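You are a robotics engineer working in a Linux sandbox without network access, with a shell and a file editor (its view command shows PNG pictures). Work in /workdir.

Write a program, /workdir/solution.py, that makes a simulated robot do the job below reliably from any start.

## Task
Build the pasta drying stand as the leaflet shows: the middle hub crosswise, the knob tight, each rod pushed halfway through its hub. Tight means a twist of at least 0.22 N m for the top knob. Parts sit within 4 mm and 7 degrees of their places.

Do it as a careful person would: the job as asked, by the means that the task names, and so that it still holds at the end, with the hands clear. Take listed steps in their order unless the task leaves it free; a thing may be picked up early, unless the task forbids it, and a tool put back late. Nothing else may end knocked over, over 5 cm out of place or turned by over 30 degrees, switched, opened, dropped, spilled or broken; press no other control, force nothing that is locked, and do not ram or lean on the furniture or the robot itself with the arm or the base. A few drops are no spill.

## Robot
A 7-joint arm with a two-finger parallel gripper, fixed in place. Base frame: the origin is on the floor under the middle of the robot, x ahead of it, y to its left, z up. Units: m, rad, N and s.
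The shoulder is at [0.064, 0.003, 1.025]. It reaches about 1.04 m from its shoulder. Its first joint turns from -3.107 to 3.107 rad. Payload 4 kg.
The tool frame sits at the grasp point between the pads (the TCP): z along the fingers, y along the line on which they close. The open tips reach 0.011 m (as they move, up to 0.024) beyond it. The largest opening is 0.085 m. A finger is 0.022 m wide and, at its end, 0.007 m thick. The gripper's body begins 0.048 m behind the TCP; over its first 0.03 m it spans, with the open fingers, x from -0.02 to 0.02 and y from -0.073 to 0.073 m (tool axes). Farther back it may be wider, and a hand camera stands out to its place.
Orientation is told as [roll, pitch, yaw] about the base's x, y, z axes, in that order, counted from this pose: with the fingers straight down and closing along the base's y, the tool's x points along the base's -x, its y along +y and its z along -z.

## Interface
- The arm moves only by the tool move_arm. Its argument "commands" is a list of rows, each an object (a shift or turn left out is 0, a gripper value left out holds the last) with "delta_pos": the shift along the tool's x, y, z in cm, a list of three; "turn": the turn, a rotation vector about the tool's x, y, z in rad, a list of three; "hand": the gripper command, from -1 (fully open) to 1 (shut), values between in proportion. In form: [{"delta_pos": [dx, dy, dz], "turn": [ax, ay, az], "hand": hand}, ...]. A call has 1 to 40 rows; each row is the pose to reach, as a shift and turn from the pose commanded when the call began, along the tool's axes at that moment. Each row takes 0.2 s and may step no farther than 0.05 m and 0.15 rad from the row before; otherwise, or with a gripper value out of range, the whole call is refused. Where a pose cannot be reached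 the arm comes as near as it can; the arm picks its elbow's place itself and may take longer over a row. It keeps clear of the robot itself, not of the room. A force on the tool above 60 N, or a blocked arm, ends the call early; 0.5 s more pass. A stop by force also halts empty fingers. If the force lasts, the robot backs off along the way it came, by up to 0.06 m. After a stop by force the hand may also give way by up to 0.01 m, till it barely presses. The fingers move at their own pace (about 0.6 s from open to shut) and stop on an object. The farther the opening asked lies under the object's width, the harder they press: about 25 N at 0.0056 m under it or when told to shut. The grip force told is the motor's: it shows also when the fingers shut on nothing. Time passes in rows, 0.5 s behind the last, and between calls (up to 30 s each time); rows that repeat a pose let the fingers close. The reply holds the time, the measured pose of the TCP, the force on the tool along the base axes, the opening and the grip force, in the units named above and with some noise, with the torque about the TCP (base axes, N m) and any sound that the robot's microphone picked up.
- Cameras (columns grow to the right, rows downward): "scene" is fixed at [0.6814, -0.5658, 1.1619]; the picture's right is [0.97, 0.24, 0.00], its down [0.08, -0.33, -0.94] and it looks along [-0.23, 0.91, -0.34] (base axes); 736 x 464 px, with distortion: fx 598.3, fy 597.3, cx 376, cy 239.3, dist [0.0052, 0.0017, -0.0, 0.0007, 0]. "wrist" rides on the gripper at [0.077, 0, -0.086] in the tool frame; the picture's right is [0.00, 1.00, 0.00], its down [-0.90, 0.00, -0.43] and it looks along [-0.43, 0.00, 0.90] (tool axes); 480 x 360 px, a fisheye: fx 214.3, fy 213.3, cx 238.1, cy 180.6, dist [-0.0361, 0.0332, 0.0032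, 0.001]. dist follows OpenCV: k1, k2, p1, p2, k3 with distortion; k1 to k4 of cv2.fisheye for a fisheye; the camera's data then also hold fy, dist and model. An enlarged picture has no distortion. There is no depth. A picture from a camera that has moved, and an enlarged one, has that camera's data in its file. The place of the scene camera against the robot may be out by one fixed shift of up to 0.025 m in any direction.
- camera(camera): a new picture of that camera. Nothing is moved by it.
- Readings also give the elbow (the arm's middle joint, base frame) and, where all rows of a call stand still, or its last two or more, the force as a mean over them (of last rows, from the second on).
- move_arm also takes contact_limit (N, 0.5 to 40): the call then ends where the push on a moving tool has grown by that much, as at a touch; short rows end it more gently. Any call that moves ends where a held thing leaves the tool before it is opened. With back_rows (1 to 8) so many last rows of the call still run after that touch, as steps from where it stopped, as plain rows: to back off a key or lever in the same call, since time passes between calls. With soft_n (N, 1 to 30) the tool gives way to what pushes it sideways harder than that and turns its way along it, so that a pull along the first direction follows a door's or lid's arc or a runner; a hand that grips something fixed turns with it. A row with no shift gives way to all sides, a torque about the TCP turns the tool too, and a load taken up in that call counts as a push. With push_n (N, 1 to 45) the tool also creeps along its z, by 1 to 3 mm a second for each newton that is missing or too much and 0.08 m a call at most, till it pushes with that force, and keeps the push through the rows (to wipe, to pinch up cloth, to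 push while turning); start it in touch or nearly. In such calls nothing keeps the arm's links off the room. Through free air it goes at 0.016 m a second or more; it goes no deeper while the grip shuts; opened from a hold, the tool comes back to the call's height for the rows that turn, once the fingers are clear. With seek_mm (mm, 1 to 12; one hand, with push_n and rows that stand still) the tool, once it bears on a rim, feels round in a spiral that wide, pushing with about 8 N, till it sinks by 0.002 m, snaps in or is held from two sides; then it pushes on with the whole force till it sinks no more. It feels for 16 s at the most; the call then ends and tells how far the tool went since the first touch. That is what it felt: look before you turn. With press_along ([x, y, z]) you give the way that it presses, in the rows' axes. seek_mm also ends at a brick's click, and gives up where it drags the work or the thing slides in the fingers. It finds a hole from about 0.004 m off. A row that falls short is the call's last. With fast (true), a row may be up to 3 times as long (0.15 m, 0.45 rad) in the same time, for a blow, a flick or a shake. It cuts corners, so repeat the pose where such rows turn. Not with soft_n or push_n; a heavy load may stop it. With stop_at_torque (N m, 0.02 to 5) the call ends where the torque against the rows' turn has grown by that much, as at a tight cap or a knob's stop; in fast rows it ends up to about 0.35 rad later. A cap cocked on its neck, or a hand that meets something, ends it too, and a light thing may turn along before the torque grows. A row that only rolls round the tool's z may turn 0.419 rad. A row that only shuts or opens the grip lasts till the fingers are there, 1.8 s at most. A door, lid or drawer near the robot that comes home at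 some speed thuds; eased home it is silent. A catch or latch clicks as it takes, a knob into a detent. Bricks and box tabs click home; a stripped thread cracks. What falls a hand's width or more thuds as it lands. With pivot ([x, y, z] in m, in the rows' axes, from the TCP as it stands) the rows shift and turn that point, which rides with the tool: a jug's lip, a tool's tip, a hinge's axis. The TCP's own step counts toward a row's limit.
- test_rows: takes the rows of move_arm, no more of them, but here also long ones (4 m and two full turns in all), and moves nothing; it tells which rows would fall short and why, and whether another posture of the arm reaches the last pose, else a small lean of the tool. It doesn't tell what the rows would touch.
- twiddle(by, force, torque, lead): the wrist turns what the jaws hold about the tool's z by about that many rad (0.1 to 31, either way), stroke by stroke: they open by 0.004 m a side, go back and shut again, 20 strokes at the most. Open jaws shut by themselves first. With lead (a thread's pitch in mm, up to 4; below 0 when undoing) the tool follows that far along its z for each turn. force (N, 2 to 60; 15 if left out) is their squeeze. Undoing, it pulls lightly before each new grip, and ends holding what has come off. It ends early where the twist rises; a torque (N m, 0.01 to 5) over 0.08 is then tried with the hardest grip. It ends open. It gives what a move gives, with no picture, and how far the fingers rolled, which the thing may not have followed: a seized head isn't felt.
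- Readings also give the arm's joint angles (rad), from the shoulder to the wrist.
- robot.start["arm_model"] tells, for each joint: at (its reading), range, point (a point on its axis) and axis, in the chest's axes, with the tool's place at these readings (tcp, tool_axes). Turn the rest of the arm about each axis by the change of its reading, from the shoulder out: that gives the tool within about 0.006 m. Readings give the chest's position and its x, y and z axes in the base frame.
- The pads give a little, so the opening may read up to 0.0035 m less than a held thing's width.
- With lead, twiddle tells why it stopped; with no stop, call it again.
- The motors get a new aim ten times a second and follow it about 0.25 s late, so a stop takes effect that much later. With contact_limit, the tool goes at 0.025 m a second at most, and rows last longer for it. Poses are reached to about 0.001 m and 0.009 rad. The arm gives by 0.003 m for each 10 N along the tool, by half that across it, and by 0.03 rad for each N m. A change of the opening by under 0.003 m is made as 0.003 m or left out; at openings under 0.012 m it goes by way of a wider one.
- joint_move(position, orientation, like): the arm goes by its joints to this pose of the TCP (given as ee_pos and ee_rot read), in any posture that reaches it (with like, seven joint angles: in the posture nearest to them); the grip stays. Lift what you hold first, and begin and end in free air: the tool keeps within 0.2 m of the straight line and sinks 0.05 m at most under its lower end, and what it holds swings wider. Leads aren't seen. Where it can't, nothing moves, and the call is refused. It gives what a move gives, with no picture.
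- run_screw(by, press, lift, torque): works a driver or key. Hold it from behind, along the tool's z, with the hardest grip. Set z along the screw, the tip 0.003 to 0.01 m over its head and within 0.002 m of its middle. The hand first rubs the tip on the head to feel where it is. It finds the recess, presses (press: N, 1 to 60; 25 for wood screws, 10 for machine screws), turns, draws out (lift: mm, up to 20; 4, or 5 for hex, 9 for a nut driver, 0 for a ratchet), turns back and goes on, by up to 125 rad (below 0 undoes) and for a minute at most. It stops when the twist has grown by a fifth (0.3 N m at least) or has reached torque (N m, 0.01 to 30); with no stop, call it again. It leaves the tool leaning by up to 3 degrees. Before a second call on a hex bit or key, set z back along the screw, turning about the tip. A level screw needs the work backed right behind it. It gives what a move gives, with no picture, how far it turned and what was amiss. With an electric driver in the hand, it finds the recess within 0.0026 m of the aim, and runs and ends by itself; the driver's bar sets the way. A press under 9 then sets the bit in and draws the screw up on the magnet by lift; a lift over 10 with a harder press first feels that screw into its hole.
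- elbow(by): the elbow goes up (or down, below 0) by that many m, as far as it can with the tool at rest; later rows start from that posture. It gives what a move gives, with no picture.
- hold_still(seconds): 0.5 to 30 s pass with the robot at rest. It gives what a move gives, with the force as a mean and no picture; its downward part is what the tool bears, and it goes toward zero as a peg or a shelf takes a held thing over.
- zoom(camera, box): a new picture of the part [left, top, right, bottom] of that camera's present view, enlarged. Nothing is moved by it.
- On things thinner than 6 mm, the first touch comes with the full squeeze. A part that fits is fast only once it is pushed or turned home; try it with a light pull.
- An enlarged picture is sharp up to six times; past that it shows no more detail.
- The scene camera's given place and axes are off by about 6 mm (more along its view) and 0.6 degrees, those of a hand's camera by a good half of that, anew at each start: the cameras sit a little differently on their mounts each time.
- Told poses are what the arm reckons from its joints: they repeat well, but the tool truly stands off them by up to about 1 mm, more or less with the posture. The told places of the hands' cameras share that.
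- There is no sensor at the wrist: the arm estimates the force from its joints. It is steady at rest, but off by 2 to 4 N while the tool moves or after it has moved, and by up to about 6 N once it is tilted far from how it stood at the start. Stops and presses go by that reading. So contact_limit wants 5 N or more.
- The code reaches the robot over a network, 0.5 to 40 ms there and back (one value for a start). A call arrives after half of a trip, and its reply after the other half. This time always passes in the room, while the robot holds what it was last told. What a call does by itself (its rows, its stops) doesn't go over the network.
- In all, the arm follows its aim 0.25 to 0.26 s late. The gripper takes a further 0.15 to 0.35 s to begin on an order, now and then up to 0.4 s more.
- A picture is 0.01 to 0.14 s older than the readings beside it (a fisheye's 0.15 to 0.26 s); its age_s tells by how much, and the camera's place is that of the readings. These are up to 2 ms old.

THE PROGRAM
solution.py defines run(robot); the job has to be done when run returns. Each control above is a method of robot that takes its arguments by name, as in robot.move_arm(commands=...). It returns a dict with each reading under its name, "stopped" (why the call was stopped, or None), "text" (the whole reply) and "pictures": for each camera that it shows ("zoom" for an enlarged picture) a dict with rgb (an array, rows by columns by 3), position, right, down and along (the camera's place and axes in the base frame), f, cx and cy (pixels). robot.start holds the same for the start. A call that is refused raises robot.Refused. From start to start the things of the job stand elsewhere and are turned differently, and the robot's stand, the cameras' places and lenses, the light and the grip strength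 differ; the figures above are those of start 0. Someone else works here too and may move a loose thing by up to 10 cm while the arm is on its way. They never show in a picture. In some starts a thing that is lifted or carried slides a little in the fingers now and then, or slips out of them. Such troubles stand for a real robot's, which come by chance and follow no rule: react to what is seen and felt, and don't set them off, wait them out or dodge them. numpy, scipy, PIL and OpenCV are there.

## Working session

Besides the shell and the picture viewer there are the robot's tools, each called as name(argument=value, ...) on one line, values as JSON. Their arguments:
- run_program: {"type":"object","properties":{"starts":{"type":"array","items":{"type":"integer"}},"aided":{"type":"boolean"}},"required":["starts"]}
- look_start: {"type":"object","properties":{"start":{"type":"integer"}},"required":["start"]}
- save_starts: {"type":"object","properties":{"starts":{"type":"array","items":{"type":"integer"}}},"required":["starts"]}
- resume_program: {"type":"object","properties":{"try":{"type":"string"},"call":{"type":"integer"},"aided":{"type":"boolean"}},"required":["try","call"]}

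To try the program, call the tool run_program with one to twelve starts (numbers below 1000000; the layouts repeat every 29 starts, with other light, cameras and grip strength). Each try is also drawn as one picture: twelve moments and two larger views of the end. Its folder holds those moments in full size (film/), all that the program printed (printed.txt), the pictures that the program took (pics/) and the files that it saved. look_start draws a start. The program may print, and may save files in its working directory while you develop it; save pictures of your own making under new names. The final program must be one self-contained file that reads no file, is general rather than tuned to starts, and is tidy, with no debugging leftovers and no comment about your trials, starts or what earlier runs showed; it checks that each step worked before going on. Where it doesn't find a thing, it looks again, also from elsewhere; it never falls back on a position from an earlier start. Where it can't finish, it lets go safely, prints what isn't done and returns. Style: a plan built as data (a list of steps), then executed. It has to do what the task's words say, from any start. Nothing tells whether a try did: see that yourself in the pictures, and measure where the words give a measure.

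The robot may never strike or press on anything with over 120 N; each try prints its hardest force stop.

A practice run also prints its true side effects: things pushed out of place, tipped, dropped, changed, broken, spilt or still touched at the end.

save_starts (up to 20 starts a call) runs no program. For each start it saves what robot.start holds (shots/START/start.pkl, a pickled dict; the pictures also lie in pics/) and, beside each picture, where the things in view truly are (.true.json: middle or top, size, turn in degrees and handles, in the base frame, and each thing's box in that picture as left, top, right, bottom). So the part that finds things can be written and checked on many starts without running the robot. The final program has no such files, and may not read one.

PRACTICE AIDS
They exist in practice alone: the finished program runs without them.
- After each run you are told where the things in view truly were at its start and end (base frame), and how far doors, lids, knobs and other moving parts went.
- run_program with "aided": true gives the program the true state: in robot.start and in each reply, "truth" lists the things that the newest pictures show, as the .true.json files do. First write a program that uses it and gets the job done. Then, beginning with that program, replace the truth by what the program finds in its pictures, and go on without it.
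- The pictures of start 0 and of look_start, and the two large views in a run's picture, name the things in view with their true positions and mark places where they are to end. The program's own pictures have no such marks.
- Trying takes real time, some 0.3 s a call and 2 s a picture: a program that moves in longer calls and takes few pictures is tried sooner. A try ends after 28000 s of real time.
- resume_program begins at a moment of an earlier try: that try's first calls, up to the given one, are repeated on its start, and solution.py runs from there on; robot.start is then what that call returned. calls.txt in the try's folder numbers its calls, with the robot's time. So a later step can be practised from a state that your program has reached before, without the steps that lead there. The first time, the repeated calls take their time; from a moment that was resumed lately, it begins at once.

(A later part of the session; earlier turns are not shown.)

```bash
cd /workdir && ls -la . src dev && cat src/a_head.py src/b_geom.py src/c_shapes.py
```

```text
.:
total 52
drwxr-xr-x 10 agent agent  4096 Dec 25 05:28 .
drwxr-xr-x 22 root  root   4096 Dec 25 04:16 ..
drwxr-xr-x  2 agent agent  4096 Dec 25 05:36 dev
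drwxr-xr-x  2 agent agent  4096 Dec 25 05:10 exp
drwxr-xr-x  2 agent agent  4096 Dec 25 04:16 pics
drwxr-xr-x 25 agent agent  4096 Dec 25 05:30 runs
drwxr-xr-x 31 agent agent  4096 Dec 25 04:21 shots
-rw-r--r--  1 agent agent 11375 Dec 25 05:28 solution.py
drwxr-xr-x  2 agent agent  4096 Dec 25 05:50 src
drwxr-xr-x  3 agent agent  4096 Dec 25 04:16 start0
drwxr-xr-x  2 agent agent  4096 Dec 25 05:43 tmp

dev:
total 24
drwxr-xr-x  2 agent agent 4096 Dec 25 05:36 .
drwxr-xr-x 10 agent agent 4096 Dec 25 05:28 ..
-rw-r--r--  1 agent agent 2607 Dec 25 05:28 collect1.py
-rw-r--r--  1 agent agent  969 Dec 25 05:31 data.py
-rw-r--r--  1 agent agent 1514 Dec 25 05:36 lib.py
-rw-r--r--  1 agent agent 1383 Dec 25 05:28 rec.py

src:
total 68
drwxr-xr-x  2 agent agent 4096 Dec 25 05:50 .
drwxr-xr-x 10 agent agent 4096 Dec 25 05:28 ..
-rw-r--r--  1 agent agent  513 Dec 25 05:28 a_head.py
-rw-r--r--  1 agent agent 2377 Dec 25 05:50 b_geom.py
-rw-r--r--  1 agent agent 7159 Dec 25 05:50 c_shapes.py
-rw-r--r--  1 agent agent 4694 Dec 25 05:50 d_arm.py
-rw-r--r--  1 agent agent 9095 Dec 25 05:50 e_vision.py
-rw-r--r--  1 agent agent 8616 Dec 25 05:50 f_find.py
-rw-r--r--  1 agent agent 8703 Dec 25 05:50 g_room.py
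"""Builds the pasta drying stand as its leaflet shows.

PLAN lists the steps, and Job carries them out. Every thing is found in the hand camera's
pictures by fitting its outline, and every step is checked before the next one begins.

A tool pose is [x, y, z, heading, roll, lean]: the hand's camera side faces the heading, and a
positive lean tips the fingers that way. Frames are 4 x 4 matrices. Units: m, rad, N.
"""
import itertools

import cv2
import numpy as np
from scipy.spatial.transform import Rotation


# ---------------------------------------------------------------- geometry

X, Y, Z = np.eye(3)
QUARTER = np.pi / 2
FINGERS_DOWN = np.diag([1.0, -1.0, -1.0])
READING_ZERO = np.diag([-1.0, 1.0, -1.0])


def frame(position=(0, 0, 0), turn=(0, 0, 0)):
    """The frame at a position; turn is a rotation vector or a matrix."""
    result = np.eye(4)
    result[:3, :3] = turn if np.ndim(turn) == 2 else Rotation.from_rotvec(turn).as_matrix()
    result[:3, 3] = position
    return result


def inverse(place):
    return frame(-place[:3, :3].T @ place[:3, 3], place[:3, :3].T)


def placed(place, points):
    return np.asarray(points) @ place[:3, :3].T + place[:3, 3]


def nudged(place, change, axes):
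    """A place, shifted along the axes and turned about them at its own origin."""
    turn = Rotation.from_rotvec(axes @ change[3:]).as_matrix()
    return frame(place[:3, 3] + axes @ change[:3], turn @ place[:3, :3])


def turn_of(place):
    return Rotation.from_matrix(place[:3, :3]).as_rotvec()


def norm(vectors):
    return np.linalg.norm(vectors, axis=-1)


def unit(vectors):
    return vectors / np.maximum(norm(vectors), 1e-12)[..., None]


def wrap(angle, period=2 * np.pi):
    return (angle + period / 2) % period - period / 2


def toward(heading):
    return np.array([np.cos(heading), np.sin(heading), 0.0])


def heading_of(vector):
    return np.arctan2(vector[1], vector[0])


def tool_frame(poses):
    """The frame of one tool pose, or the frames of many."""
    poses = np.asarray(poses, float)
    frames = np.tile(np.eye(4), poses.shape[:-1] + (1, 1))
    turns = Rotation.from_euler("ZXY", poses[..., 3:] * [1, 1, -1])
    frames[..., :3, :3] = turns.as_matrix() @ FINGERS_DOWN
    frames[..., :3, 3] = poses[..., :3]
    return frames


def tool_pose(place):
    angles = Rotation.from_matrix(place[:3, :3] @ FINGERS_DOWN).as_euler("ZXY")
    return np.r_[place[:3, 3], angles * [1, 1, -1]]


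def shifted(pose, shift):
    return pose + np.r_[shift, 0, 0, 0]


def along_path(poses, step, turn=0.12):
    """Poses along straight legs, no farther apart than step (m) and turn (rad)."""
    result = [poses[0]]
    for begin, end in zip(poses, poses[1:]):
        count = max(norm(end[:3] - begin[:3]) / step, np.abs(end[3:] - begin[3:]).sum() / turn)
        result.extend(np.linspace(begin, end, int(count) + 2)[1:])
    return np.array(result)


# ---------------------------------------------------------------- shapes

def circle(radius, z=0.0, count=48):
    angles = np.linspace(0, 2 * np.pi, count, endpoint=False)
    radius = radius / np.cos(np.pi / count) ** 0.5
    return np.c_[radius * np.cos(angles), radius * np.sin(angles), np.full(count, z)]


def square(side, z):
    return np.array([[1, 1, 0], [-1, 1, 0], [-1, -1, 0], [1, -1, 0]]) * side / 2 + z * Z


def both_faces(loop, normal):
    """A mark on one face, and its mirror image on the opposite face."""
    return [(loop, normal), (loop * (1 - 2 * np.abs(normal)), -normal)]


class Solid:
    """The convex hull of points, grown by a fillet. Marks are loops drawn on its faces."""

    def __init__(self, points, fillet=0.0, marks=(), colour=None, is_round=False):
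        self.points, self.fillet, self.marks = np.array(points, float), fillet, marks
        self.colour, self.is_round = colour, is_round
        low, high = self.points.min(0), self.points.max(0)
        self.middle, self.half = (low + high) / 2, (high - low) / 2

    def distance(self, points):
        """The signed distance from its bounding box, or cylinder if it is round."""
        offset = np.abs(points - self.middle)
        if self.is_round:
            beyond = np.stack([norm(offset[..., :2]), offset[..., 2]], -1) - self.half[1:]
        else:
            beyond = offset - self.half
        return norm(np.maximum(beyond, 0)) + np.minimum(beyond.max(-1), 0) - self.fillet

    def rim(self, eye):
        """The loop of points that bounds it as seen from the eye."""
        rays = self.points - eye
        axis = unit(unit(rays).mean(0))
        right = unit(np.cross(axis, np.eye(3)[np.argmin(np.abs(axis))]))
        flat = rays @ np.c_[right, np.cross(axis, right)] / np.maximum(rays @ axis, 1e-3)[:, None]
        return self.points[cv2.convexHull(flat.astype(np.float32), returnPoints=False)[:, 0]]

    def hides(self, points, eye, margin):
        rim = self.rim(eye)
        outward = unit(np.cross(np.roll(rim, -1, 0) - rim, rim - eye))
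        sight = unit(points - eye)
        inside = (sight @ outward.T).max(1) * norm(self.middle - eye) < self.fillet + margin
        return inside & (self.distance(points - 1e-4 * sight) < self.distance(points))


def block(size, middle=(0, 0, 0), fillet=0.0, **looks):
    corners = np.array(list(itertools.product((-1, 1), repeat=3)))
    return Solid(corners * (np.array(size) / 2 - fillet) + middle, fillet, **looks)


def turned(profile, **looks):
    """A solid about the z axis, from pairs of height and radius."""
    return Solid(np.vstack([circle(radius, z) for z, radius in profile]), is_round=True, **looks)


class Thing:
    """One of the SHAPES at a place."""

    def __init__(self, kind, place):
        self.kind, self.place, self.solids = kind, place, SHAPES[kind]

    @property
    def position(self):
        return self.place[:3, 3]

    @property
    def axis(self):
        return self.place[:3, 2]

    @property
    def corners(self):
        return placed(self.place, np.vstack([solid.points for solid in self.solids]))

    def moved(self, shift=(0, 0, 0), turn=(0, 0, 0)):
        """A copy, shifted and turned about its own origin."""
        return Thing(self.kind, nudged(self.place, np.r_[shift, turn], np.eye(3)))

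    def distance(self, points):
        local = placed(inverse(self.place), points)
        return np.min([solid.distance(local) for solid in self.solids], axis=0)

    def hides(self, points, eye, margin=0.001):
        local = inverse(self.place)
        return np.any([solid.hides(placed(local, points), placed(local, eye), margin)
                       for solid in self.solids], axis=0)


SIZE = {"collar": np.array([0.026, 0.026, 0.036]), "hub": np.array([0.066, 0.040, 0.028]),
        "knob": np.array([0.038, 0.038, 0.034]), "rod": np.array([0.010, 0.010, 0.280])}
BOARD = np.array([0.78, 0.31, 0.012])
BORE = 0.015
RACK_HEIGHT = 0.019
SOCKET_TOP, POST_TOP, STUD_TOP = 0.070, 0.261, 0.276
HOLE_OFFSET = 0.020
ROD_HOLES = [mark for x in (-HOLE_OFFSET, HOLE_OFFSET) for mark in both_faces(
    circle(0.0057)[:, [0, 2, 1]] + [x, SIZE["hub"][1] / 2, 0], Y)]
SHAPES = {
    "foot": [turned([(0.002, 0.080), (0.019, 0.080)], colour="pale"),
             turned([(0.020, 0.0298), (0.024, 0.0298), (SOCKET_TOP, 0.016)]),
             block((0.014, 0.014, POST_TOP - SOCKET_TOP), (0, 0, (POST_TOP + SOCKET_TOP) / 2),
                   0.0007, marks=[(square(0.0138, POST_TOP), Z)]),
             turned([(POST_TOP, 0.0039), (STUD_TOP - 0.001, 0.0039), (STUD_TOP, 0.0032)])],
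    "board": [block(BOARD, (0, 0, -BOARD[2] / 2), colour="dark")],
    "table": [block((3, 3, 0.1), (0, 0, -0.05 - BOARD[2]))],
    "rails": [block((0.022, 0.05, 0.016), (0.009, 0, z)) for z in (-0.085, 0.085)],
    "robot": [turned([(-0.3, 0.075), (0.06, 0.075)])],
    "leaflet": [block((0.42, 0.002, 0.297), (0, 0, 0.1485), colour="pale")],
    "collar": [block(SIZE["collar"], fillet=0.0007, colour="pale",
                     marks=both_faces(square(BORE, SIZE["collar"][2] / 2), Z))],
    "hub": [block(SIZE["hub"], fillet=0.0007, colour="red",
                  marks=both_faces(square(BORE, SIZE["hub"][2] / 2), Z) + ROD_HOLES)],
    "knob": [turned([(-0.010, 0.012), (-0.005, 0.0188), (0.009, 0.0188), (0.012, 0.0168),
                     (0.015, 0.011), (0.017, 0.005)], colour="red"),
             turned([(-0.017, 0.012), (-0.010, 0.012)], colour="red")],
    "rod": [turned([(-0.14, 0.003), (-0.136, 0.005), (0.136, 0.005), (0.14, 0.003)])],
}


def hand_balls(width):
    """Balls that fill the hand at an opening: middles in the tool frame, and radii."""
    tip = 0.024 - 0.057 * (1 - np.sqrt(1 - (width / 0.114 - 0.09) ** 2))
    face = width / 2
    finger = [(x, face + 0.0035, tip - back, 0.0036)
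              for x in (-0.008, 0, 0.008) for back in (0.003, 0.009, 0.015)]
    knuckle, joint = np.array([face + 0.0235, tip - 0.051]), np.array([0.058, -0.063 - 0.28 * width])
    for x in (-0.005, 0.005):
        finger += [(x, face + 0.0065, tip - back, 0.0066) for back in (0.024, 0.034)]
        finger += [(2 * x, face + 0.012, tip - 0.044, 0.009)]
        finger += [(x, *at, 0.009) for at in np.linspace(knuckle, joint, 4)]
    palm = [(x, y, z, 0.013) for x in (-0.009, 0.009) for y in (0, 0.018, 0.036)
            for z in (-0.061, -0.08)]
    box = [(-0.047, 0.008, z, 0.013) for z in (-0.085, -0.103)]
    cameras = [(0.081, 0.004, -0.096, 0.021), (0.055, 0.004, -0.115, 0.018)]
    cameras += [(0.072, y, -0.148, 0.018) for y in (0.01, 0.032)]
    half = np.array(finger + palm + box + cameras)
    wrist = [(0, 0, z, 0.041 if z > -0.14 else 0.05) for z in np.linspace(-0.115, -0.31, 7)]
    balls = np.r_[half, half * [1, -1, 1, 1], wrist]
    return balls[:, :3], balls[:, 3]


def part_balls(kind):
    """Balls that fill a part: middles in its own frame, and radii."""
    radius = min(SIZE[kind].min() / 2, 0.007)
    spans = [np.linspace(-half, half, int(np.ceil(half / radius)) + 1) for half in SIZE[kind] / 2 - radius]
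    middles = np.array(list(itertools.product(*spans)))
    return middles, np.full(len(middles), radius)
```

```bash
cd /workdir && cat src/d_arm.py src/e_vision.py
```

```text
# ---------------------------------------------------------------- the arm

class Arm:
    """Moves the tool along poses and keeps the newest readings."""

    def __init__(self, robot):
        self.robot = robot
        start, model = robot.start, robot.start["arm_model"]
        points = np.array(model["point"]) + start["chest position"]
        self.shoulder = np.r_[points[0, :2], points[1, 2]]
        self.upper, self.fore = norm(points[3] - points[1]), norm(points[5] - points[3])
        self.hand = norm(np.add(model["tcp"], start["chest position"]) - points[5])
        self.read(start)

    def read(self, reply):
        turn = Rotation.from_euler("xyz", reply["ee_rot"]).as_matrix() @ READING_ZERO
        self.place = frame(reply["ee_pos"], turn)
        self.width = reply["grip_width"]
        self.joints = np.array(reply["joint angles"])
        self.pose = tool_pose(self.place)
        wound = self.azimuth(self.pose) + self.joints[6]
        self.pose[3] = wound + wrap(self.pose[3] - wound)
        self.stopped, self.at_rest = reply["stopped"], False
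        return reply

    def azimuth(self, position):
        return heading_of(position[:2] - self.shoulder[:2])

    def unwound(self, pose):
        """The same pose, its heading within half a turn of the way that the arm points."""
        azimuth = self.azimuth(pose)
        return np.r_[pose[:3], azimuth + wrap(pose[3] - azimuth), pose[4:]]

    def posture(self, frames):
        """Joint angles, elbows and wrists for tool frames, with the elbow on top."""
        wrist = frames[:, :3, 3] - self.hand * frames[:, :3, 2]
        span = wrist - self.shoulder
        azimuth = np.arctan2(span[:, 1], span[:, 0])
        cosine = (norm(span) ** 2 - self.upper ** 2 - self.fore ** 2) / (2 * self.upper * self.fore)
        bend = np.arccos(np.clip(cosine, -1, 1))
        rise = np.arctan2(norm(span[:, :2]), span[:, 2]) - np.arctan2(
            self.fore * np.sin(bend), self.upper + self.fore * np.cos(bend))
        forearm = Rotation.from_euler("ZY", np.c_[azimuth, rise + bend]).as_matrix()
        rest = forearm.transpose(0, 2, 1) @ frames[:, :3, :3]
        joints = np.c_[azimuth, rise, 0 * rise, bend, -np.arctan2(rest[:, 1, 2], rest[:, 0, 2]),
                       np.arccos(np.clip(rest[:, 2, 2], -1, 1)),
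                       wrap(np.pi - np.arctan2(rest[:, 2, 1], -rest[:, 2, 0]))]
        elbow = self.shoulder + self.upper * Rotation.from_euler("ZY", joints[:, :2]).apply(Z)
        return joints, elbow, wrist

    def ease(self, poses):
        """How far (rad) the joints stay inside their comfortable ranges; below 0 is outside."""
        joints, _, wrist = self.posture(tool_frame(np.atleast_2d(poses)))
        return np.min([joints[:, 3] - 0.2, 2.45 - joints[:, 3], joints[:, 5] - 0.25,
                       1.97 - joints[:, 5], 2.5 - np.abs(joints[:, 6]),
                       4 * (norm((wrist - self.shoulder)[:, :2]) - 0.1)])

    def rows(self, frames, **options):
        """Passes through tool frames; tells whether the arm got through without a stop."""
        for first in range(0, len(frames), 40):
            origin = inverse(self.place if first == 0 else frames[first - 1])
            steps = [origin @ place for place in frames[first:first + 40]]
            commands = [{"delta_pos": (100 * step[:3, 3]).tolist(), "turn": turn_of(step).tolist()}
                        for step in steps]
            self.read(self.robot.move_arm(commands=commands, **options))
            if self.stopped:
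                return False
        return True

    def follow(self, poses, step=0.04, **options):
        """Goes along straight legs from here, slowing down at the end."""
        path = along_path([self.pose, *poses], step)
        path = np.r_[path[1:-1], [0.4 * path[-2] + 0.6 * path[-1], path[-1]]]
        return self.rows(tool_frame(path), **options)

    def open_to(self, width):
        """Sets the opening; 0 shuts the fingers with their full force."""
        hand = float(np.clip(1 - 2 * width / 0.085, -1, 1))
        self.read(self.robot.move_arm(commands=[{"hand": hand}]))

    def rest(self):
        if not self.at_rest:
            self.read(self.robot.hold_still(seconds=0.5))
            self.at_rest = True

    def swing(self, pose):
        """Goes by the joints to a pose, into the posture with the elbow on top."""
        place = tool_frame(pose)
        angles = Rotation.from_matrix(place[:3, :3] @ READING_ZERO).as_euler("xyz")
        like = self.posture(place[None])[0][0]
        self.read(self.robot.joint_move(position=pose[:3].tolist(), orientation=angles.tolist(),
                                        like=like.tolist()))


# ---------------------------------------------------------------- fitting shapes to pictures

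class Lens:
    """Maps points in a camera's own frame to pixels, and pixels back to rays."""

    def __init__(self, picture):
        self.size = np.array(picture["rgb"].shape[1::-1])
        self.focal = np.array([picture["f"], picture.get("fy", picture["f"])])
        self.centre = np.array([picture["cx"], picture["cy"]])
        self.angles = np.linspace(0, 1.45, 2000)
        self.radii = np.tan(self.angles)
        if picture.get("model") == "fisheye":
            self.radii = self.angles * np.polyval([*picture["dist"][::-1], 1], self.angles ** 2)

    def pixels(self, points):
        angle = np.arctan2(norm(points[..., :2]), points[..., 2])
        radius = np.interp(angle, self.angles, self.radii)
        return unit(points[..., :2]) * radius[..., None] * self.focal + self.centre

    def rays(self, pixels):
        flat = (pixels - self.centre) / self.focal
        angle = np.interp(norm(flat), self.radii, self.angles)[..., None]
        return np.concatenate([unit(flat) * np.sin(angle), np.cos(angle)], -1)


def sample(image, pixels):
    """The image's values at a two-dimensional array of pixels."""
    return cv2.remap(image, pixels.astype(np.float32), None, cv2.INTER_LINEAR,
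                     borderMode=cv2.BORDER_REPLICATE)


def blur(image, sigma):
    return cv2.GaussianBlur(image, (0, 0), sigma)


class View:
    """A picture of the hand camera, with the tool's place and opening when it was taken."""

    def __init__(self, picture, tool, mount, width):
        self.lens, self.tool, self.mount, self.width = Lens(picture), tool, mount, width
        self.rgb = blur(picture["rgb"].astype(np.float32), 0.7)
        red, green, blue = np.log(blur(self.rgb, 0.7) + 8).transpose(2, 0, 1)
        self.tints = {"red": red - green - 0.6 * np.abs(green - blue),
                      "pale": 1.3 * green + 0.5 * blue - 1.5 * red, "light": green, "dark": -green}

    @property
    def place(self):
        return self.tool @ self.mount

    @property
    def eye(self):
        return self.place[:3, 3]

    def pixels(self, points):
        return self.lens.pixels(placed(inverse(self.place), points))

    def on_level(self, pixels, height):
        """The points at a height that these pixels show."""
        rays = self.lens.rays(pixels) @ self.place[:3, :3].T
        return self.eye + rays * (height - self.eye[2]) / np.minimum(rays[..., 2:], -0.05)

    def shows(self, points, others=()):
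        """Which points lie in the picture, and behind neither the hand nor other things."""
        pixels = self.pixels(points)
        seen = ((pixels > 2) & (pixels < self.lens.size - 3)).all(-1)
        seen &= (placed(inverse(self.place), points)[:, 2] > 0.35 * norm(points - self.eye))
        middles, radii = hand_balls(self.width)
        ahead = norm(middles - self.mount[:3, 3]) > 0.045
        middles, radii = placed(self.tool, middles[ahead]) - self.eye, radii[ahead]
        depth = np.clip(unit(points - self.eye) @ middles.T, 0, norm(points - self.eye)[:, None])
        reached = unit(points - self.eye) @ middles.T
        miss = norm(middles) ** 2 - 2 * depth * reached + depth ** 2
        seen &= (miss > (radii + 0.001) ** 2).all(1)
        for other in others:
            seen &= ~other.hides(points, self.eye)
        return seen


def trace(loop, eye, spacing):
    """Evenly spaced points on a loop as the eye sees it, and its normals there."""
    ends = np.roll(loop, -1, 0)
    lengths = norm(np.cross(ends - loop, unit(loop + ends - 2 * eye))) / norm((loop + ends) / 2 - eye)
    marks = np.r_[0, np.cumsum(lengths)]
    at = np.arange(spacing / 2, marks[-1], spacing)
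    leg = np.searchsorted(marks, at) - 1
    share = ((at - marks[leg]) / lengths[leg])[:, None]
    points = loop[leg] + share * (ends - loop)[leg]
    return points, unit(np.cross((ends - loop)[leg], points - eye))


class Outline:
    """Points on the edges of a thing that a view should show."""

    def __init__(self, thing, view, others=(), spacing=5):
        eye = placed(inverse(thing.place), view.eye)
        spacing = spacing / view.lens.focal[0]
        points, normals, colours = [], [], []
        for solid in thing.solids:
            loops = [(solid.rim(eye), solid.fillet, solid.colour)]
            loops += [(loop, 0, None) for loop, face in solid.marks if face @ unit(eye - loop[0]) > 0.3]
            for loop, fillet, colour in loops:
                at, normal = trace(loop, eye, spacing)
                free = np.ones(len(at), bool)
                for other in thing.solids:
                    if other is not solid:
                        free &= ~other.hides(at, eye, 0.0005)
                points.append((at + fillet * normal)[free])
                normals.append(normal[free])
                colours += [colour] * free.sum()
        points, normals = np.vstack(points), np.vstack(normals)
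        seen = view.shows(placed(thing.place, points), others)
        self.view, self.points, self.colours = view, points[seen], np.array(colours, object)[seen]
        self.pixels = view.pixels(placed(thing.place, self.points))
        self.normals = unit(view.pixels(placed(thing.place, self.points + 1e-4 * normals[seen]))
                            - self.pixels)

    def match(self, reach):
        """Finds the likeliest edge across each point, within reach (pixels)."""
        steps = np.arange(-int(2 * reach) - 3, int(2 * reach) + 4)
        across = self.pixels[:, None] + steps[:, None] * self.normals[:, None]
        aside = (self.normals @ [[0, 1.5], [-1.5, 0]])[:, None]
        strips = [sample(self.view.rgb, across + side * aside) for side in (-1, 0, 1)]
        colours = np.mean(strips, axis=0)
        strength = np.maximum(norm(np.gradient(colours, axis=1)) - norm(strips[2] - strips[0]) / 3, 0)
        appeal = np.sqrt(strength) * np.exp(-0.5 * (steps / reach) ** 2)
        for colour in set(self.colours) - {None}:
            mine = self.colours == colour
            tint = sample(self.view.tints[colour], across[mine])
            drop = np.roll(tint, 2, 1) - np.roll(tint, -2, 1)
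            appeal[mine] *= np.clip(drop / 0.2, 0.25, 1)
        peaks = (strength >= np.roll(strength, 1, 1)) & (strength > np.roll(strength, -1, 1))
        best = 2 + np.argmax((appeal * peaks)[:, 2:-2], axis=1)
        before, top, after = (strength[np.arange(len(best)), best + step] for step in (-1, 0, 1))
        shift = np.clip(0.5 * (before - after) / np.minimum(before - 2 * top + after, -1e-6), -1, 1)
        self.offsets = steps[best] + shift
        self.weights = np.clip((top - 1.5) / 4, 0, 1)
        return self

    def misses(self, place, mount):
        pixels = self.view.lens.pixels(placed(inverse(self.view.tool @ mount) @ place, self.points))
        return np.sum((pixels - self.pixels) * self.normals, axis=1) - self.offsets


def fit(thing, views, spread, others=(), axes=np.eye(3), reach=0.004, mount_spread=np.zeros(6)):
    """Moves a thing till its outline lies on the edges in the views; tells how much of it does.

    spread tells how far it may shift along the axes and turn about them. With mount_spread,
    the camera's place on the hand is adjusted too.
    """
    spread = np.r_[spread, mount_spread]
    free = np.flatnonzero(spread)
    first, mount, change = thing.place, views[0].mount, np.zeros(12)

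    def places(change):
        return nudged(first, change[:6], axes), nudged(mount, change[6:], np.eye(3))

    for narrowing in (1, 0.7, 0.5, 0.3, 0.15, 0.08, 0, 0):
        outlines = [Outline(thing, view, others) for view in views]
        outlines = [outline for outline in outlines if len(outline.points) > 10]
        if not outlines:
            return 0.0
        windows = []
        for outline in outlines:
            depth = np.median(norm(placed(thing.place, outline.points) - outline.view.eye))
            window = np.clip(narrowing * reach * outline.view.lens.focal[0] / depth, 2, 40)
            windows.append(np.full(len(outline.match(window).points), window))
        trust = np.concatenate([outline.weights for outline in outlines])

        def misses(change):
            return np.concatenate([outline.misses(*places(change)) for outline in outlines])

        miss = misses(change)
        slopes = np.transpose([(misses(change + 1e-3 * spread * np.eye(12)[i]) - miss) / 1e-3
                               for i in free])
        step, tolerance = np.zeros(len(free)), np.concatenate(windows) / 2
        for _ in range(6):
            weights = trust / (1 + ((miss + slopes @ step) / tolerance) ** 2) ** 2 / (10 * tolerance ** 2)
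            step = np.linalg.solve(slopes.T * weights @ slopes + np.eye(len(free)),
                                   -slopes.T * weights @ miss - change[free] / spread[free])
        change[free] += step * spread[free]
        thing.place, new_mount = places(change)
        for view in views:
            view.mount = new_mount
    return float(np.mean(trust * np.exp(-0.5 * (misses(change) / 1.5) ** 2)))
```

```bash
cd /workdir && cat src/f_find.py src/g_room.py
```

```text
# ---------------------------------------------------------------- searching pictures

def edge_field(image, sigma):
    """The image's slope, scaled so that every clear edge has nearly unit length."""
    slope = np.stack(np.gradient(blur(image, sigma))[::-1], -1)
    return slope / (norm(slope) + 0.06 / sigma)[..., None]


def grid(span, step, axes=(X, Y)):
    """Shifts on a square grid along two axes."""
    steps = np.arange(-round(span / step), round(span / step) + 1) * step
    return np.array(list(itertools.product(steps, steps))) @ axes


def likeliest(guesses, view, shifts, others=(), count=3):
    """The few guesses that match the view best, each moved by its best shift."""
    step = norm(shifts[1] - shifts[0]) * view.lens.focal[0] / norm(guesses[0].position - view.eye)
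    sigma = max(1.0, 0.6 * step)
    fields, ranked = {}, []
    for guess in guesses:
        colour = guess.solids[0].colour
        outline = Outline(guess, view, others, spacing=max(5, 2 * sigma))
        mine = outline.colours == colour
        if mine.sum() < 12:
            continue
        if colour not in fields:
            fields[colour] = edge_field(view.tints[colour], sigma)
        pixels = view.pixels(placed(guess.place, outline.points[mine]) + shifts[:, None])
        inward = -np.sum(sample(fields[colour], pixels) * outline.normals[mine], axis=-1)
        inward *= ((pixels > 0) & (pixels < view.lens.size)).all(-1)
        scores = np.mean(np.maximum(inward, 0) ** 3, axis=1)
        ranked.append((scores.max(), guess.moved(shifts[scores.argmax()])))
    return [thing for _, thing in sorted(ranked, key=lambda pair: -pair[0])[:count]]


def best_fit(guesses, view, spread, others=(), **options):
    """Fits every guess; gives the best one and its score."""
    scores = [fit(guess, [view], spread, others, **options) for guess in guesses]
    return (guesses[int(np.argmax(scores))], max(scores)) if guesses else (None, 0.0)


class Map:
    """What a view shows of one level, as seen from straight above."""

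    def __init__(self, view, height, cell, others=()):
        steps = np.arange(-1.2, 1.2, cell / (view.eye[2] - height)) * (view.eye[2] - height)
        x, y = np.meshgrid(steps + view.eye[0], steps + view.eye[1])
        self.points = np.dstack([x, y, np.full_like(x, height)])
        beyond = view.eye + 1.5 * (self.points[1::3, 1::3] - view.eye)
        seen = view.shows(beyond.reshape(-1, 3), others).reshape(beyond.shape[:2])
        seen = cv2.resize(seen.astype(np.float32), x.shape, interpolation=cv2.INTER_NEAREST)
        self.seen = cv2.erode(seen, np.ones((3, 3), np.uint8))
        pixels = view.pixels(self.points)
        self.tints = {name: sample(tint, pixels) for name, tint in view.tints.items()}


def peaks(scores, apart, least):
    """The indices of the local maxima above least, the highest first."""
    highest = cv2.dilate(scores, np.ones((2 * apart + 1,) * 2, np.uint8))
    found = np.argwhere((scores >= highest) & (scores > least))
    return [tuple(at) for at in sorted(found, key=lambda at: -scores[tuple(at)])]


def spot_feet(view):
    """Guesses at the foot: pale discs, whose size tells how far below they are."""
    depth, cell = 0.5, 0.003
    above = Map(view, view.eye[2] - depth, cell)
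    field = edge_field(above.tints["pale"], 1.2) * above.seen[..., None]
    radii, scores = np.arange(16, 45), []
    for radius in radii:
        offsets = np.dstack(np.meshgrid(*[np.arange(-radius - 1, radius + 2)] * 2))
        ring = np.maximum(1 - np.abs(norm(offsets) - radius), 0)
        kernel = -unit(offsets) * (ring / ring.sum())[..., None]
        scores.append(sum(cv2.filter2D(field[..., i], -1, kernel[..., i]) for i in (0, 1)))
    guesses = []
    for at in peaks(np.max(scores, axis=0), 10, 0.4)[:3]:
        scale = SHAPES["foot"][0].half[0] / (cell * radii[np.argmax(scores, axis=0)[at]])
        guesses.append(Thing("foot", frame(view.eye + scale * (above.points[at] - view.eye) - 0.019 * Z)))
    return guesses


def spot_leaflet(view, foot):
    """The leaflet that stands near the foot and faces the camera, and its score."""
    guesses = [Thing("leaflet", frame(foot.position + 0.25 * toward(heading) - 0.0065 * Z,
                                      (heading - QUARTER) * Z) @ frame(turn=-0.523 * X))
               for heading in np.arange(0, 2 * np.pi, 0.1)]
    guesses = [guess for guess in guesses if guess.place[:3, 1] @ (view.eye - guess.position) < 0]
    return best_fit(likeliest(guesses, view, grid(0.24, 0.012), [foot]), view,
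                    [0.03, 0.03, 0.002, 0, 0, 0.1], [foot], reach=0.02)


def spot_board(view, foot, others):
    """The board that the foot stands on, and its score."""
    guesses = [Thing("board", frame(foot.position + along * toward(heading), heading * Z))
               for heading in np.arange(0, np.pi, 0.05) for along in (-0.2, 0, 0.2)]
    return best_fit(likeliest(guesses, view, grid(0.12, 0.012), others), view,
                    [0.03, 0.03, 0, 0, 0, 0.1], others, reach=0.02)


def spot_blobs(view, colour, height, others):
    """Places where something of a part's size stands out by its colour, the clearest first."""
    above = Map(view, height, 0.003, others)
    tint = above.tints[colour] + (0.6 * above.tints["light"] if colour == "pale" else 0)
    level = blur(tint * above.seen, 2.5) / (blur(above.seen, 2.5) + 1e-3)
    ring = [np.roll(np.where(above.seen, level, np.nan), at, (0, 1))
            for at in np.round(circle(13, count=12)[:, :2]).astype(int)]
    ring = np.sort(ring, axis=0)
    rank = (0.7 * np.isfinite(ring).sum(0)).astype(int)
    scores = np.nan_to_num(level - np.take_along_axis(ring, rank[None], 0)[0]) * above.seen
    return [above.points[at] for at in peaks(blur(scores.astype(np.float32), 1.5), 5, 0.1)]


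def resting(kind, position, height):
    """Every way in which a part can rest at a position on a top of that height."""
    ways = {"collar": [(0 * X, QUARTER), (QUARTER * X, np.pi)],
            "hub": [(0 * X, np.pi), (QUARTER * X, np.pi), (QUARTER * Y, np.pi)],
            "knob": [(0 * X, 0.1), (np.pi * X, 0.1), (QUARTER * X, 2 * np.pi)]}[kind]
    for tip, period in ways:
        lift = np.abs(frame(turn=tip)[2, :3]) @ SIZE[kind] / 2
        for heading in np.arange(0, period, np.pi / 16):
            yield Thing(kind, frame([*position[:2], height + lift], heading * Z) @ frame(turn=tip))


def identify(view, kinds, position, heights, others):
    """The part that rests near a position on one of these heights, and its score."""
    guesses = []
    for height in heights:
        seen_at = view.on_level(view.pixels(position), height + 0.022)
        guesses += likeliest([guess for kind in kinds for guess in resting(kind, seen_at, height)],
                             view, grid(0.03, 0.003), others)
    part, score = best_fit(guesses, view, [0.005, 0.005, 0.002, 0, 0, 0.15], others)
    if 0.3 < score < 0.8:
        leaning = [guess.moved(0.005 * Z, 0.3 * toward(heading))
                   for guess in guesses for heading in np.arange(4) * QUARTER]
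        other, better = best_fit(leaning, view, [0.01, 0.01, 0.01, 0.3, 0.3, 0.3], others, reach=0.006)
        if better > max(0.8, score + 0.1):
            return other, better
    return part, score


def spot_rods(view, height, others):
    """Guesses at rods: light stripes of a rod's size, the clearest first."""
    cell = 0.002
    above = Map(view, height, cell, others)
    size, length = above.seen.shape, round(SIZE["rod"][2] / cell)
    along = np.r_[np.full(10, -1.0), np.ones(length + 1), np.full(10, -1.0)][None] / length
    angles, scores = np.arange(0, 180, 1.5), []
    for angle in angles:
        turn = cv2.getRotationMatrix2D((size[0] / 2, size[1] / 2), angle, 1)
        light = cv2.blur(cv2.warpAffine(above.tints["light"], turn, size), (3, 3))
        ridge = light - np.maximum(np.roll(light, 4, 0), np.roll(light, -4, 0))
        ridge = ridge / (np.abs(ridge) + 0.1) * cv2.warpAffine(above.seen, turn, size)
        stripe = cv2.filter2D(np.maximum(ridge, 0), -1, along, borderType=cv2.BORDER_CONSTANT)
        scores.append(cv2.warpAffine(stripe, turn, size, flags=cv2.WARP_INVERSE_MAP | cv2.INTER_LINEAR))
    guesses, best = [], np.argmax(scores, axis=0)
    for at in peaks(np.max(scores, axis=0), 4, 0.15):
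        place = frame(above.points[at], np.radians(angles[best[at]]) * Z) @ frame(turn=QUARTER * Y)
        if all(other.distance(placed(place, np.outer([-0.07, 0, 0.07], Z))).mean() > 0.008
               for other in guesses):
            guesses.append(Thing("rod", place))
    return guesses


# ---------------------------------------------------------------- camera and room

class Trouble(Exception):
    """Something did not work out; the step can be tried again."""


class Camera:
    """Takes pictures with the hand camera, once the arm is at rest."""

    def __init__(self, robot, arm):
        picture = robot.start["pictures"]["wrist"]
        axes = Rotation.from_matrix(np.c_[picture["right"], picture["down"], picture["along"]])
        self.robot, self.arm, self.lens = robot, arm, Lens(picture)
        self.mount = inverse(arm.place) @ frame(picture["position"], axes.as_matrix())

    def wide(self):
        self.arm.rest()
        picture = self.robot.camera(camera="wrist")["pictures"]["wrist"]
        return View(picture, self.arm.place, self.mount, self.arm.width)

    def close_up(self, points, margin):
        """An enlarged view of these points and a margin (m) around them."""
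        self.arm.rest()
        local = placed(inverse(self.arm.place @ self.mount), np.atleast_2d(points))
        pixels, spare = self.lens.pixels(local), margin * self.lens.focal / norm(local)[:, None]
        low = np.clip((pixels - spare).min(0), 0, self.lens.size)
        high = np.clip((pixels + spare).max(0), 0, self.lens.size)
        half = int(np.clip((high - low).max() / 2, 36, self.lens.size.min() / 2))
        middle = np.clip((low + high) / 2, half, self.lens.size - half).astype(int)
        box = np.r_[middle - half, middle + half].tolist()
        picture = self.robot.zoom(camera="wrist", box=box)["pictures"]["zoom"]
        return View(picture, self.arm.place, self.mount, self.arm.width)

    def pose_for(self, target, distance, heading, lean, above=0.0):
        """The tool pose that shows a target at a distance, an angle above the picture's middle."""
        pose = np.array([0, 0, 0, heading, 0, lean])
        place = tool_frame(pose) @ self.mount
        sight = np.cos(above) * place[:3, 2] - np.sin(above) * place[:3, 1]
        return self.arm.unwound(shifted(pose, target - distance * sight - place[:3, 3]))


class Room:
    """Where everything is, and how the hand gets about between it."""

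    def __init__(self, arm):
        self.arm = arm
        self.foot = self.board = self.leaflet = None
        self.tops = []                      # the board and the table
        self.fixtures = [Thing("robot", frame(arm.shoulder))]
        self.loose, self.stack, self.rods = [], [], {}
        self.held = self.hold = None        # the part in the hand, and its place in the tool frame

    def in_sight(self, *but):
        """Everything that may hide something else."""
        if self.held:
            self.held.place = self.arm.place @ self.hold
        things = [self.foot, self.leaflet, self.held, *self.loose, *self.stack, *self.rods.values()]
        return [thing for thing in things if thing and thing not in but]

    def obstacles(self, *but):
        return self.in_sight(self.held, *but) + self.fixtures

    def clearance(self, poses, width, things, load=None):
        """The gap between things and the arm at each pose; load is a kind and its hold."""
        frames = tool_frame(np.atleast_2d(poses))
        middles, radii = hand_balls(width)
        if load:
            load_middles, load_radii = part_balls(load[0])
            middles, radii = np.r_[middles, placed(load[1], load_middles)], np.r_[radii, load_radii]
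        points = middles @ frames[:, :3, :3].transpose(0, 2, 1) + frames[:, None, :3, 3]
        _, elbow, wrist = self.arm.posture(frames)
        points = np.concatenate([points, np.linspace(wrist, elbow, 6, axis=1)], axis=1)
        radii = np.r_[radii, np.full(6, 0.055)]
        gaps = [(thing.distance(points) - radii).min(1) for thing in things]
        return np.min(gaps, axis=0) if gaps else np.full(len(frames), np.inf)

    def detours(self, start, goal):
        """Lists of poses to pass on the way, the shortest first."""
        top = self.foot.position[2] + STUD_TOP
        ways = [[]]
        for height in np.arange(min(start[2], goal[2]) + 0.02, top + 0.15, 0.035):
            first, last = (np.r_[pose[:2], max(pose[2], height), pose[3:]] for pose in (start, goal))
            ways += [[first], [last], [first, last]]
            for heading, radius in itertools.product(np.arange(10) * np.pi / 5, (0.16, 0.24)):
                for share in (0, 0.5, 1):
                    turn = start[3:] + share * (goal[3:] - start[3:])
                    aside = np.r_[self.foot.position[:2] + radius * toward(heading)[:2], height, turn]
                    ways += [[aside], [first, aside, last]]
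        return sorted(ways, key=lambda way: norm(np.diff([start, *way, goal], axis=0)[:, :3]).sum())

    def route(self, goal):
        """Poses that lead the hand, and what it holds, clear of everything to a goal."""
        start, things = self.arm.pose, self.obstacles() + self.tops
        load = self.held and (self.held.kind, self.hold)
        ends = self.clearance([start, goal], self.arm.width, things, load)
        least_ease = min(0, *self.arm.ease([start, goal])) - 0.02
        for margin, way in itertools.product((0.02, 0.006), self.detours(start, goal)):
            for step, turn in ((0.08, 0.5), (0.012, 0.06)):
                path = along_path([start, *way, goal], step, turn)
                gone = norm(path[:, None, :3] - np.array([start, goal])[:, :3])
                needed = np.minimum(margin, (ends - 0.003 + 0.1 * gone).min(1))
                if (self.arm.ease(path) < least_ease).any() or (
                        self.clearance(path, self.arm.width, things, load) < needed).any():
                    break
            else:
                return [*way, goal]
        raise Trouble("there is no clear way")

    def grasps(self, part, leans, depths, offsets=(0,)):
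        """The free ways to take a part: tuples of cost, pose, width and opening.

        The part's middle, or a point an offset from it along the hand's heading, comes to lie
        a depth beyond the TCP.
        """
        if part.kind in ("knob", "rod") and abs(part.axis[2]) > 0.9:
            sides = [(toward(heading), SIZE[part.kind][0]) for heading in np.arange(6) * np.pi / 6]
        elif part.kind in ("knob", "rod"):
            sides = [(unit(np.cross(part.axis, Z)), SIZE[part.kind][0])]
        else:
            sides = [side for side in zip(part.place[:3, :3].T, SIZE[part.kind]) if abs(side[0][2]) < 0.6]
        found = []
        for (across, width), sign in itertools.product(sides, (1, -1)):
            heading, roll = heading_of(sign * across) + QUARTER, -np.arcsin(sign * across[2])
            ahead = part.axis * np.sign(part.axis @ toward(heading)) if part.kind == "rod" else 0 * X
            for lean, offset in itertools.product(leans, offsets):
                turn = np.array([0, 0, 0, heading, roll, lean + np.arcsin(ahead[2])])
                fingers = tool_frame(turn)[:3, 2]
                poses = [self.arm.unwound(shifted(turn, part.position + offset * ahead - depth * fingers))
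                         for depth in depths]
                floor = self.clearance(poses, width, self.tops)
                for pose, depth, gap in zip(poses, depths, floor):
                    if gap < (0.003 if depth < depths[-1] else 0.0008):
                        continue
                    approach = along_path([shifted(pose, -HOVER * fingers), pose], 0.012)
                    ease = self.arm.ease(approach).min()
                    for spare in (0.018, 0.009) if ease > 0 else ():
                        opening = min(width + spare, 0.085)
                        room = self.clearance(approach, opening, self.obstacles(part)).min()
                        if room > 0.002:
                            cost = (abs(lean - leans[0]) + 40 * (depth - depths[0]) + 10 * width
                                    + 10 * abs(offset - offsets[0]) - 60 * min(room, spare / 2)
                                    - min(ease, 0.4))
                            found.append((cost, pose, width, opening))
        return sorted(found, key=lambda grasp: grasp[0])

    def free_spots(self, but):
        """Points on the board with much room around them, the roomiest first."""
        half = BOARD[:2] / 2 - 0.05
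        spots = placed(self.board.place, grid(half[0], 0.02))
        spots = spots[(np.abs(placed(inverse(self.board.place), spots)[:, :2]) < half).all(1)]
        room = np.min([thing.distance(spots + 0.015 * Z) for thing in self.obstacles(but)], axis=0)
        chosen = []
        for spot in spots[np.argsort(-room)]:
            if all(norm(spot - other) > 0.06 for other in chosen):
                chosen.append(spot)
        return chosen[:5]
```

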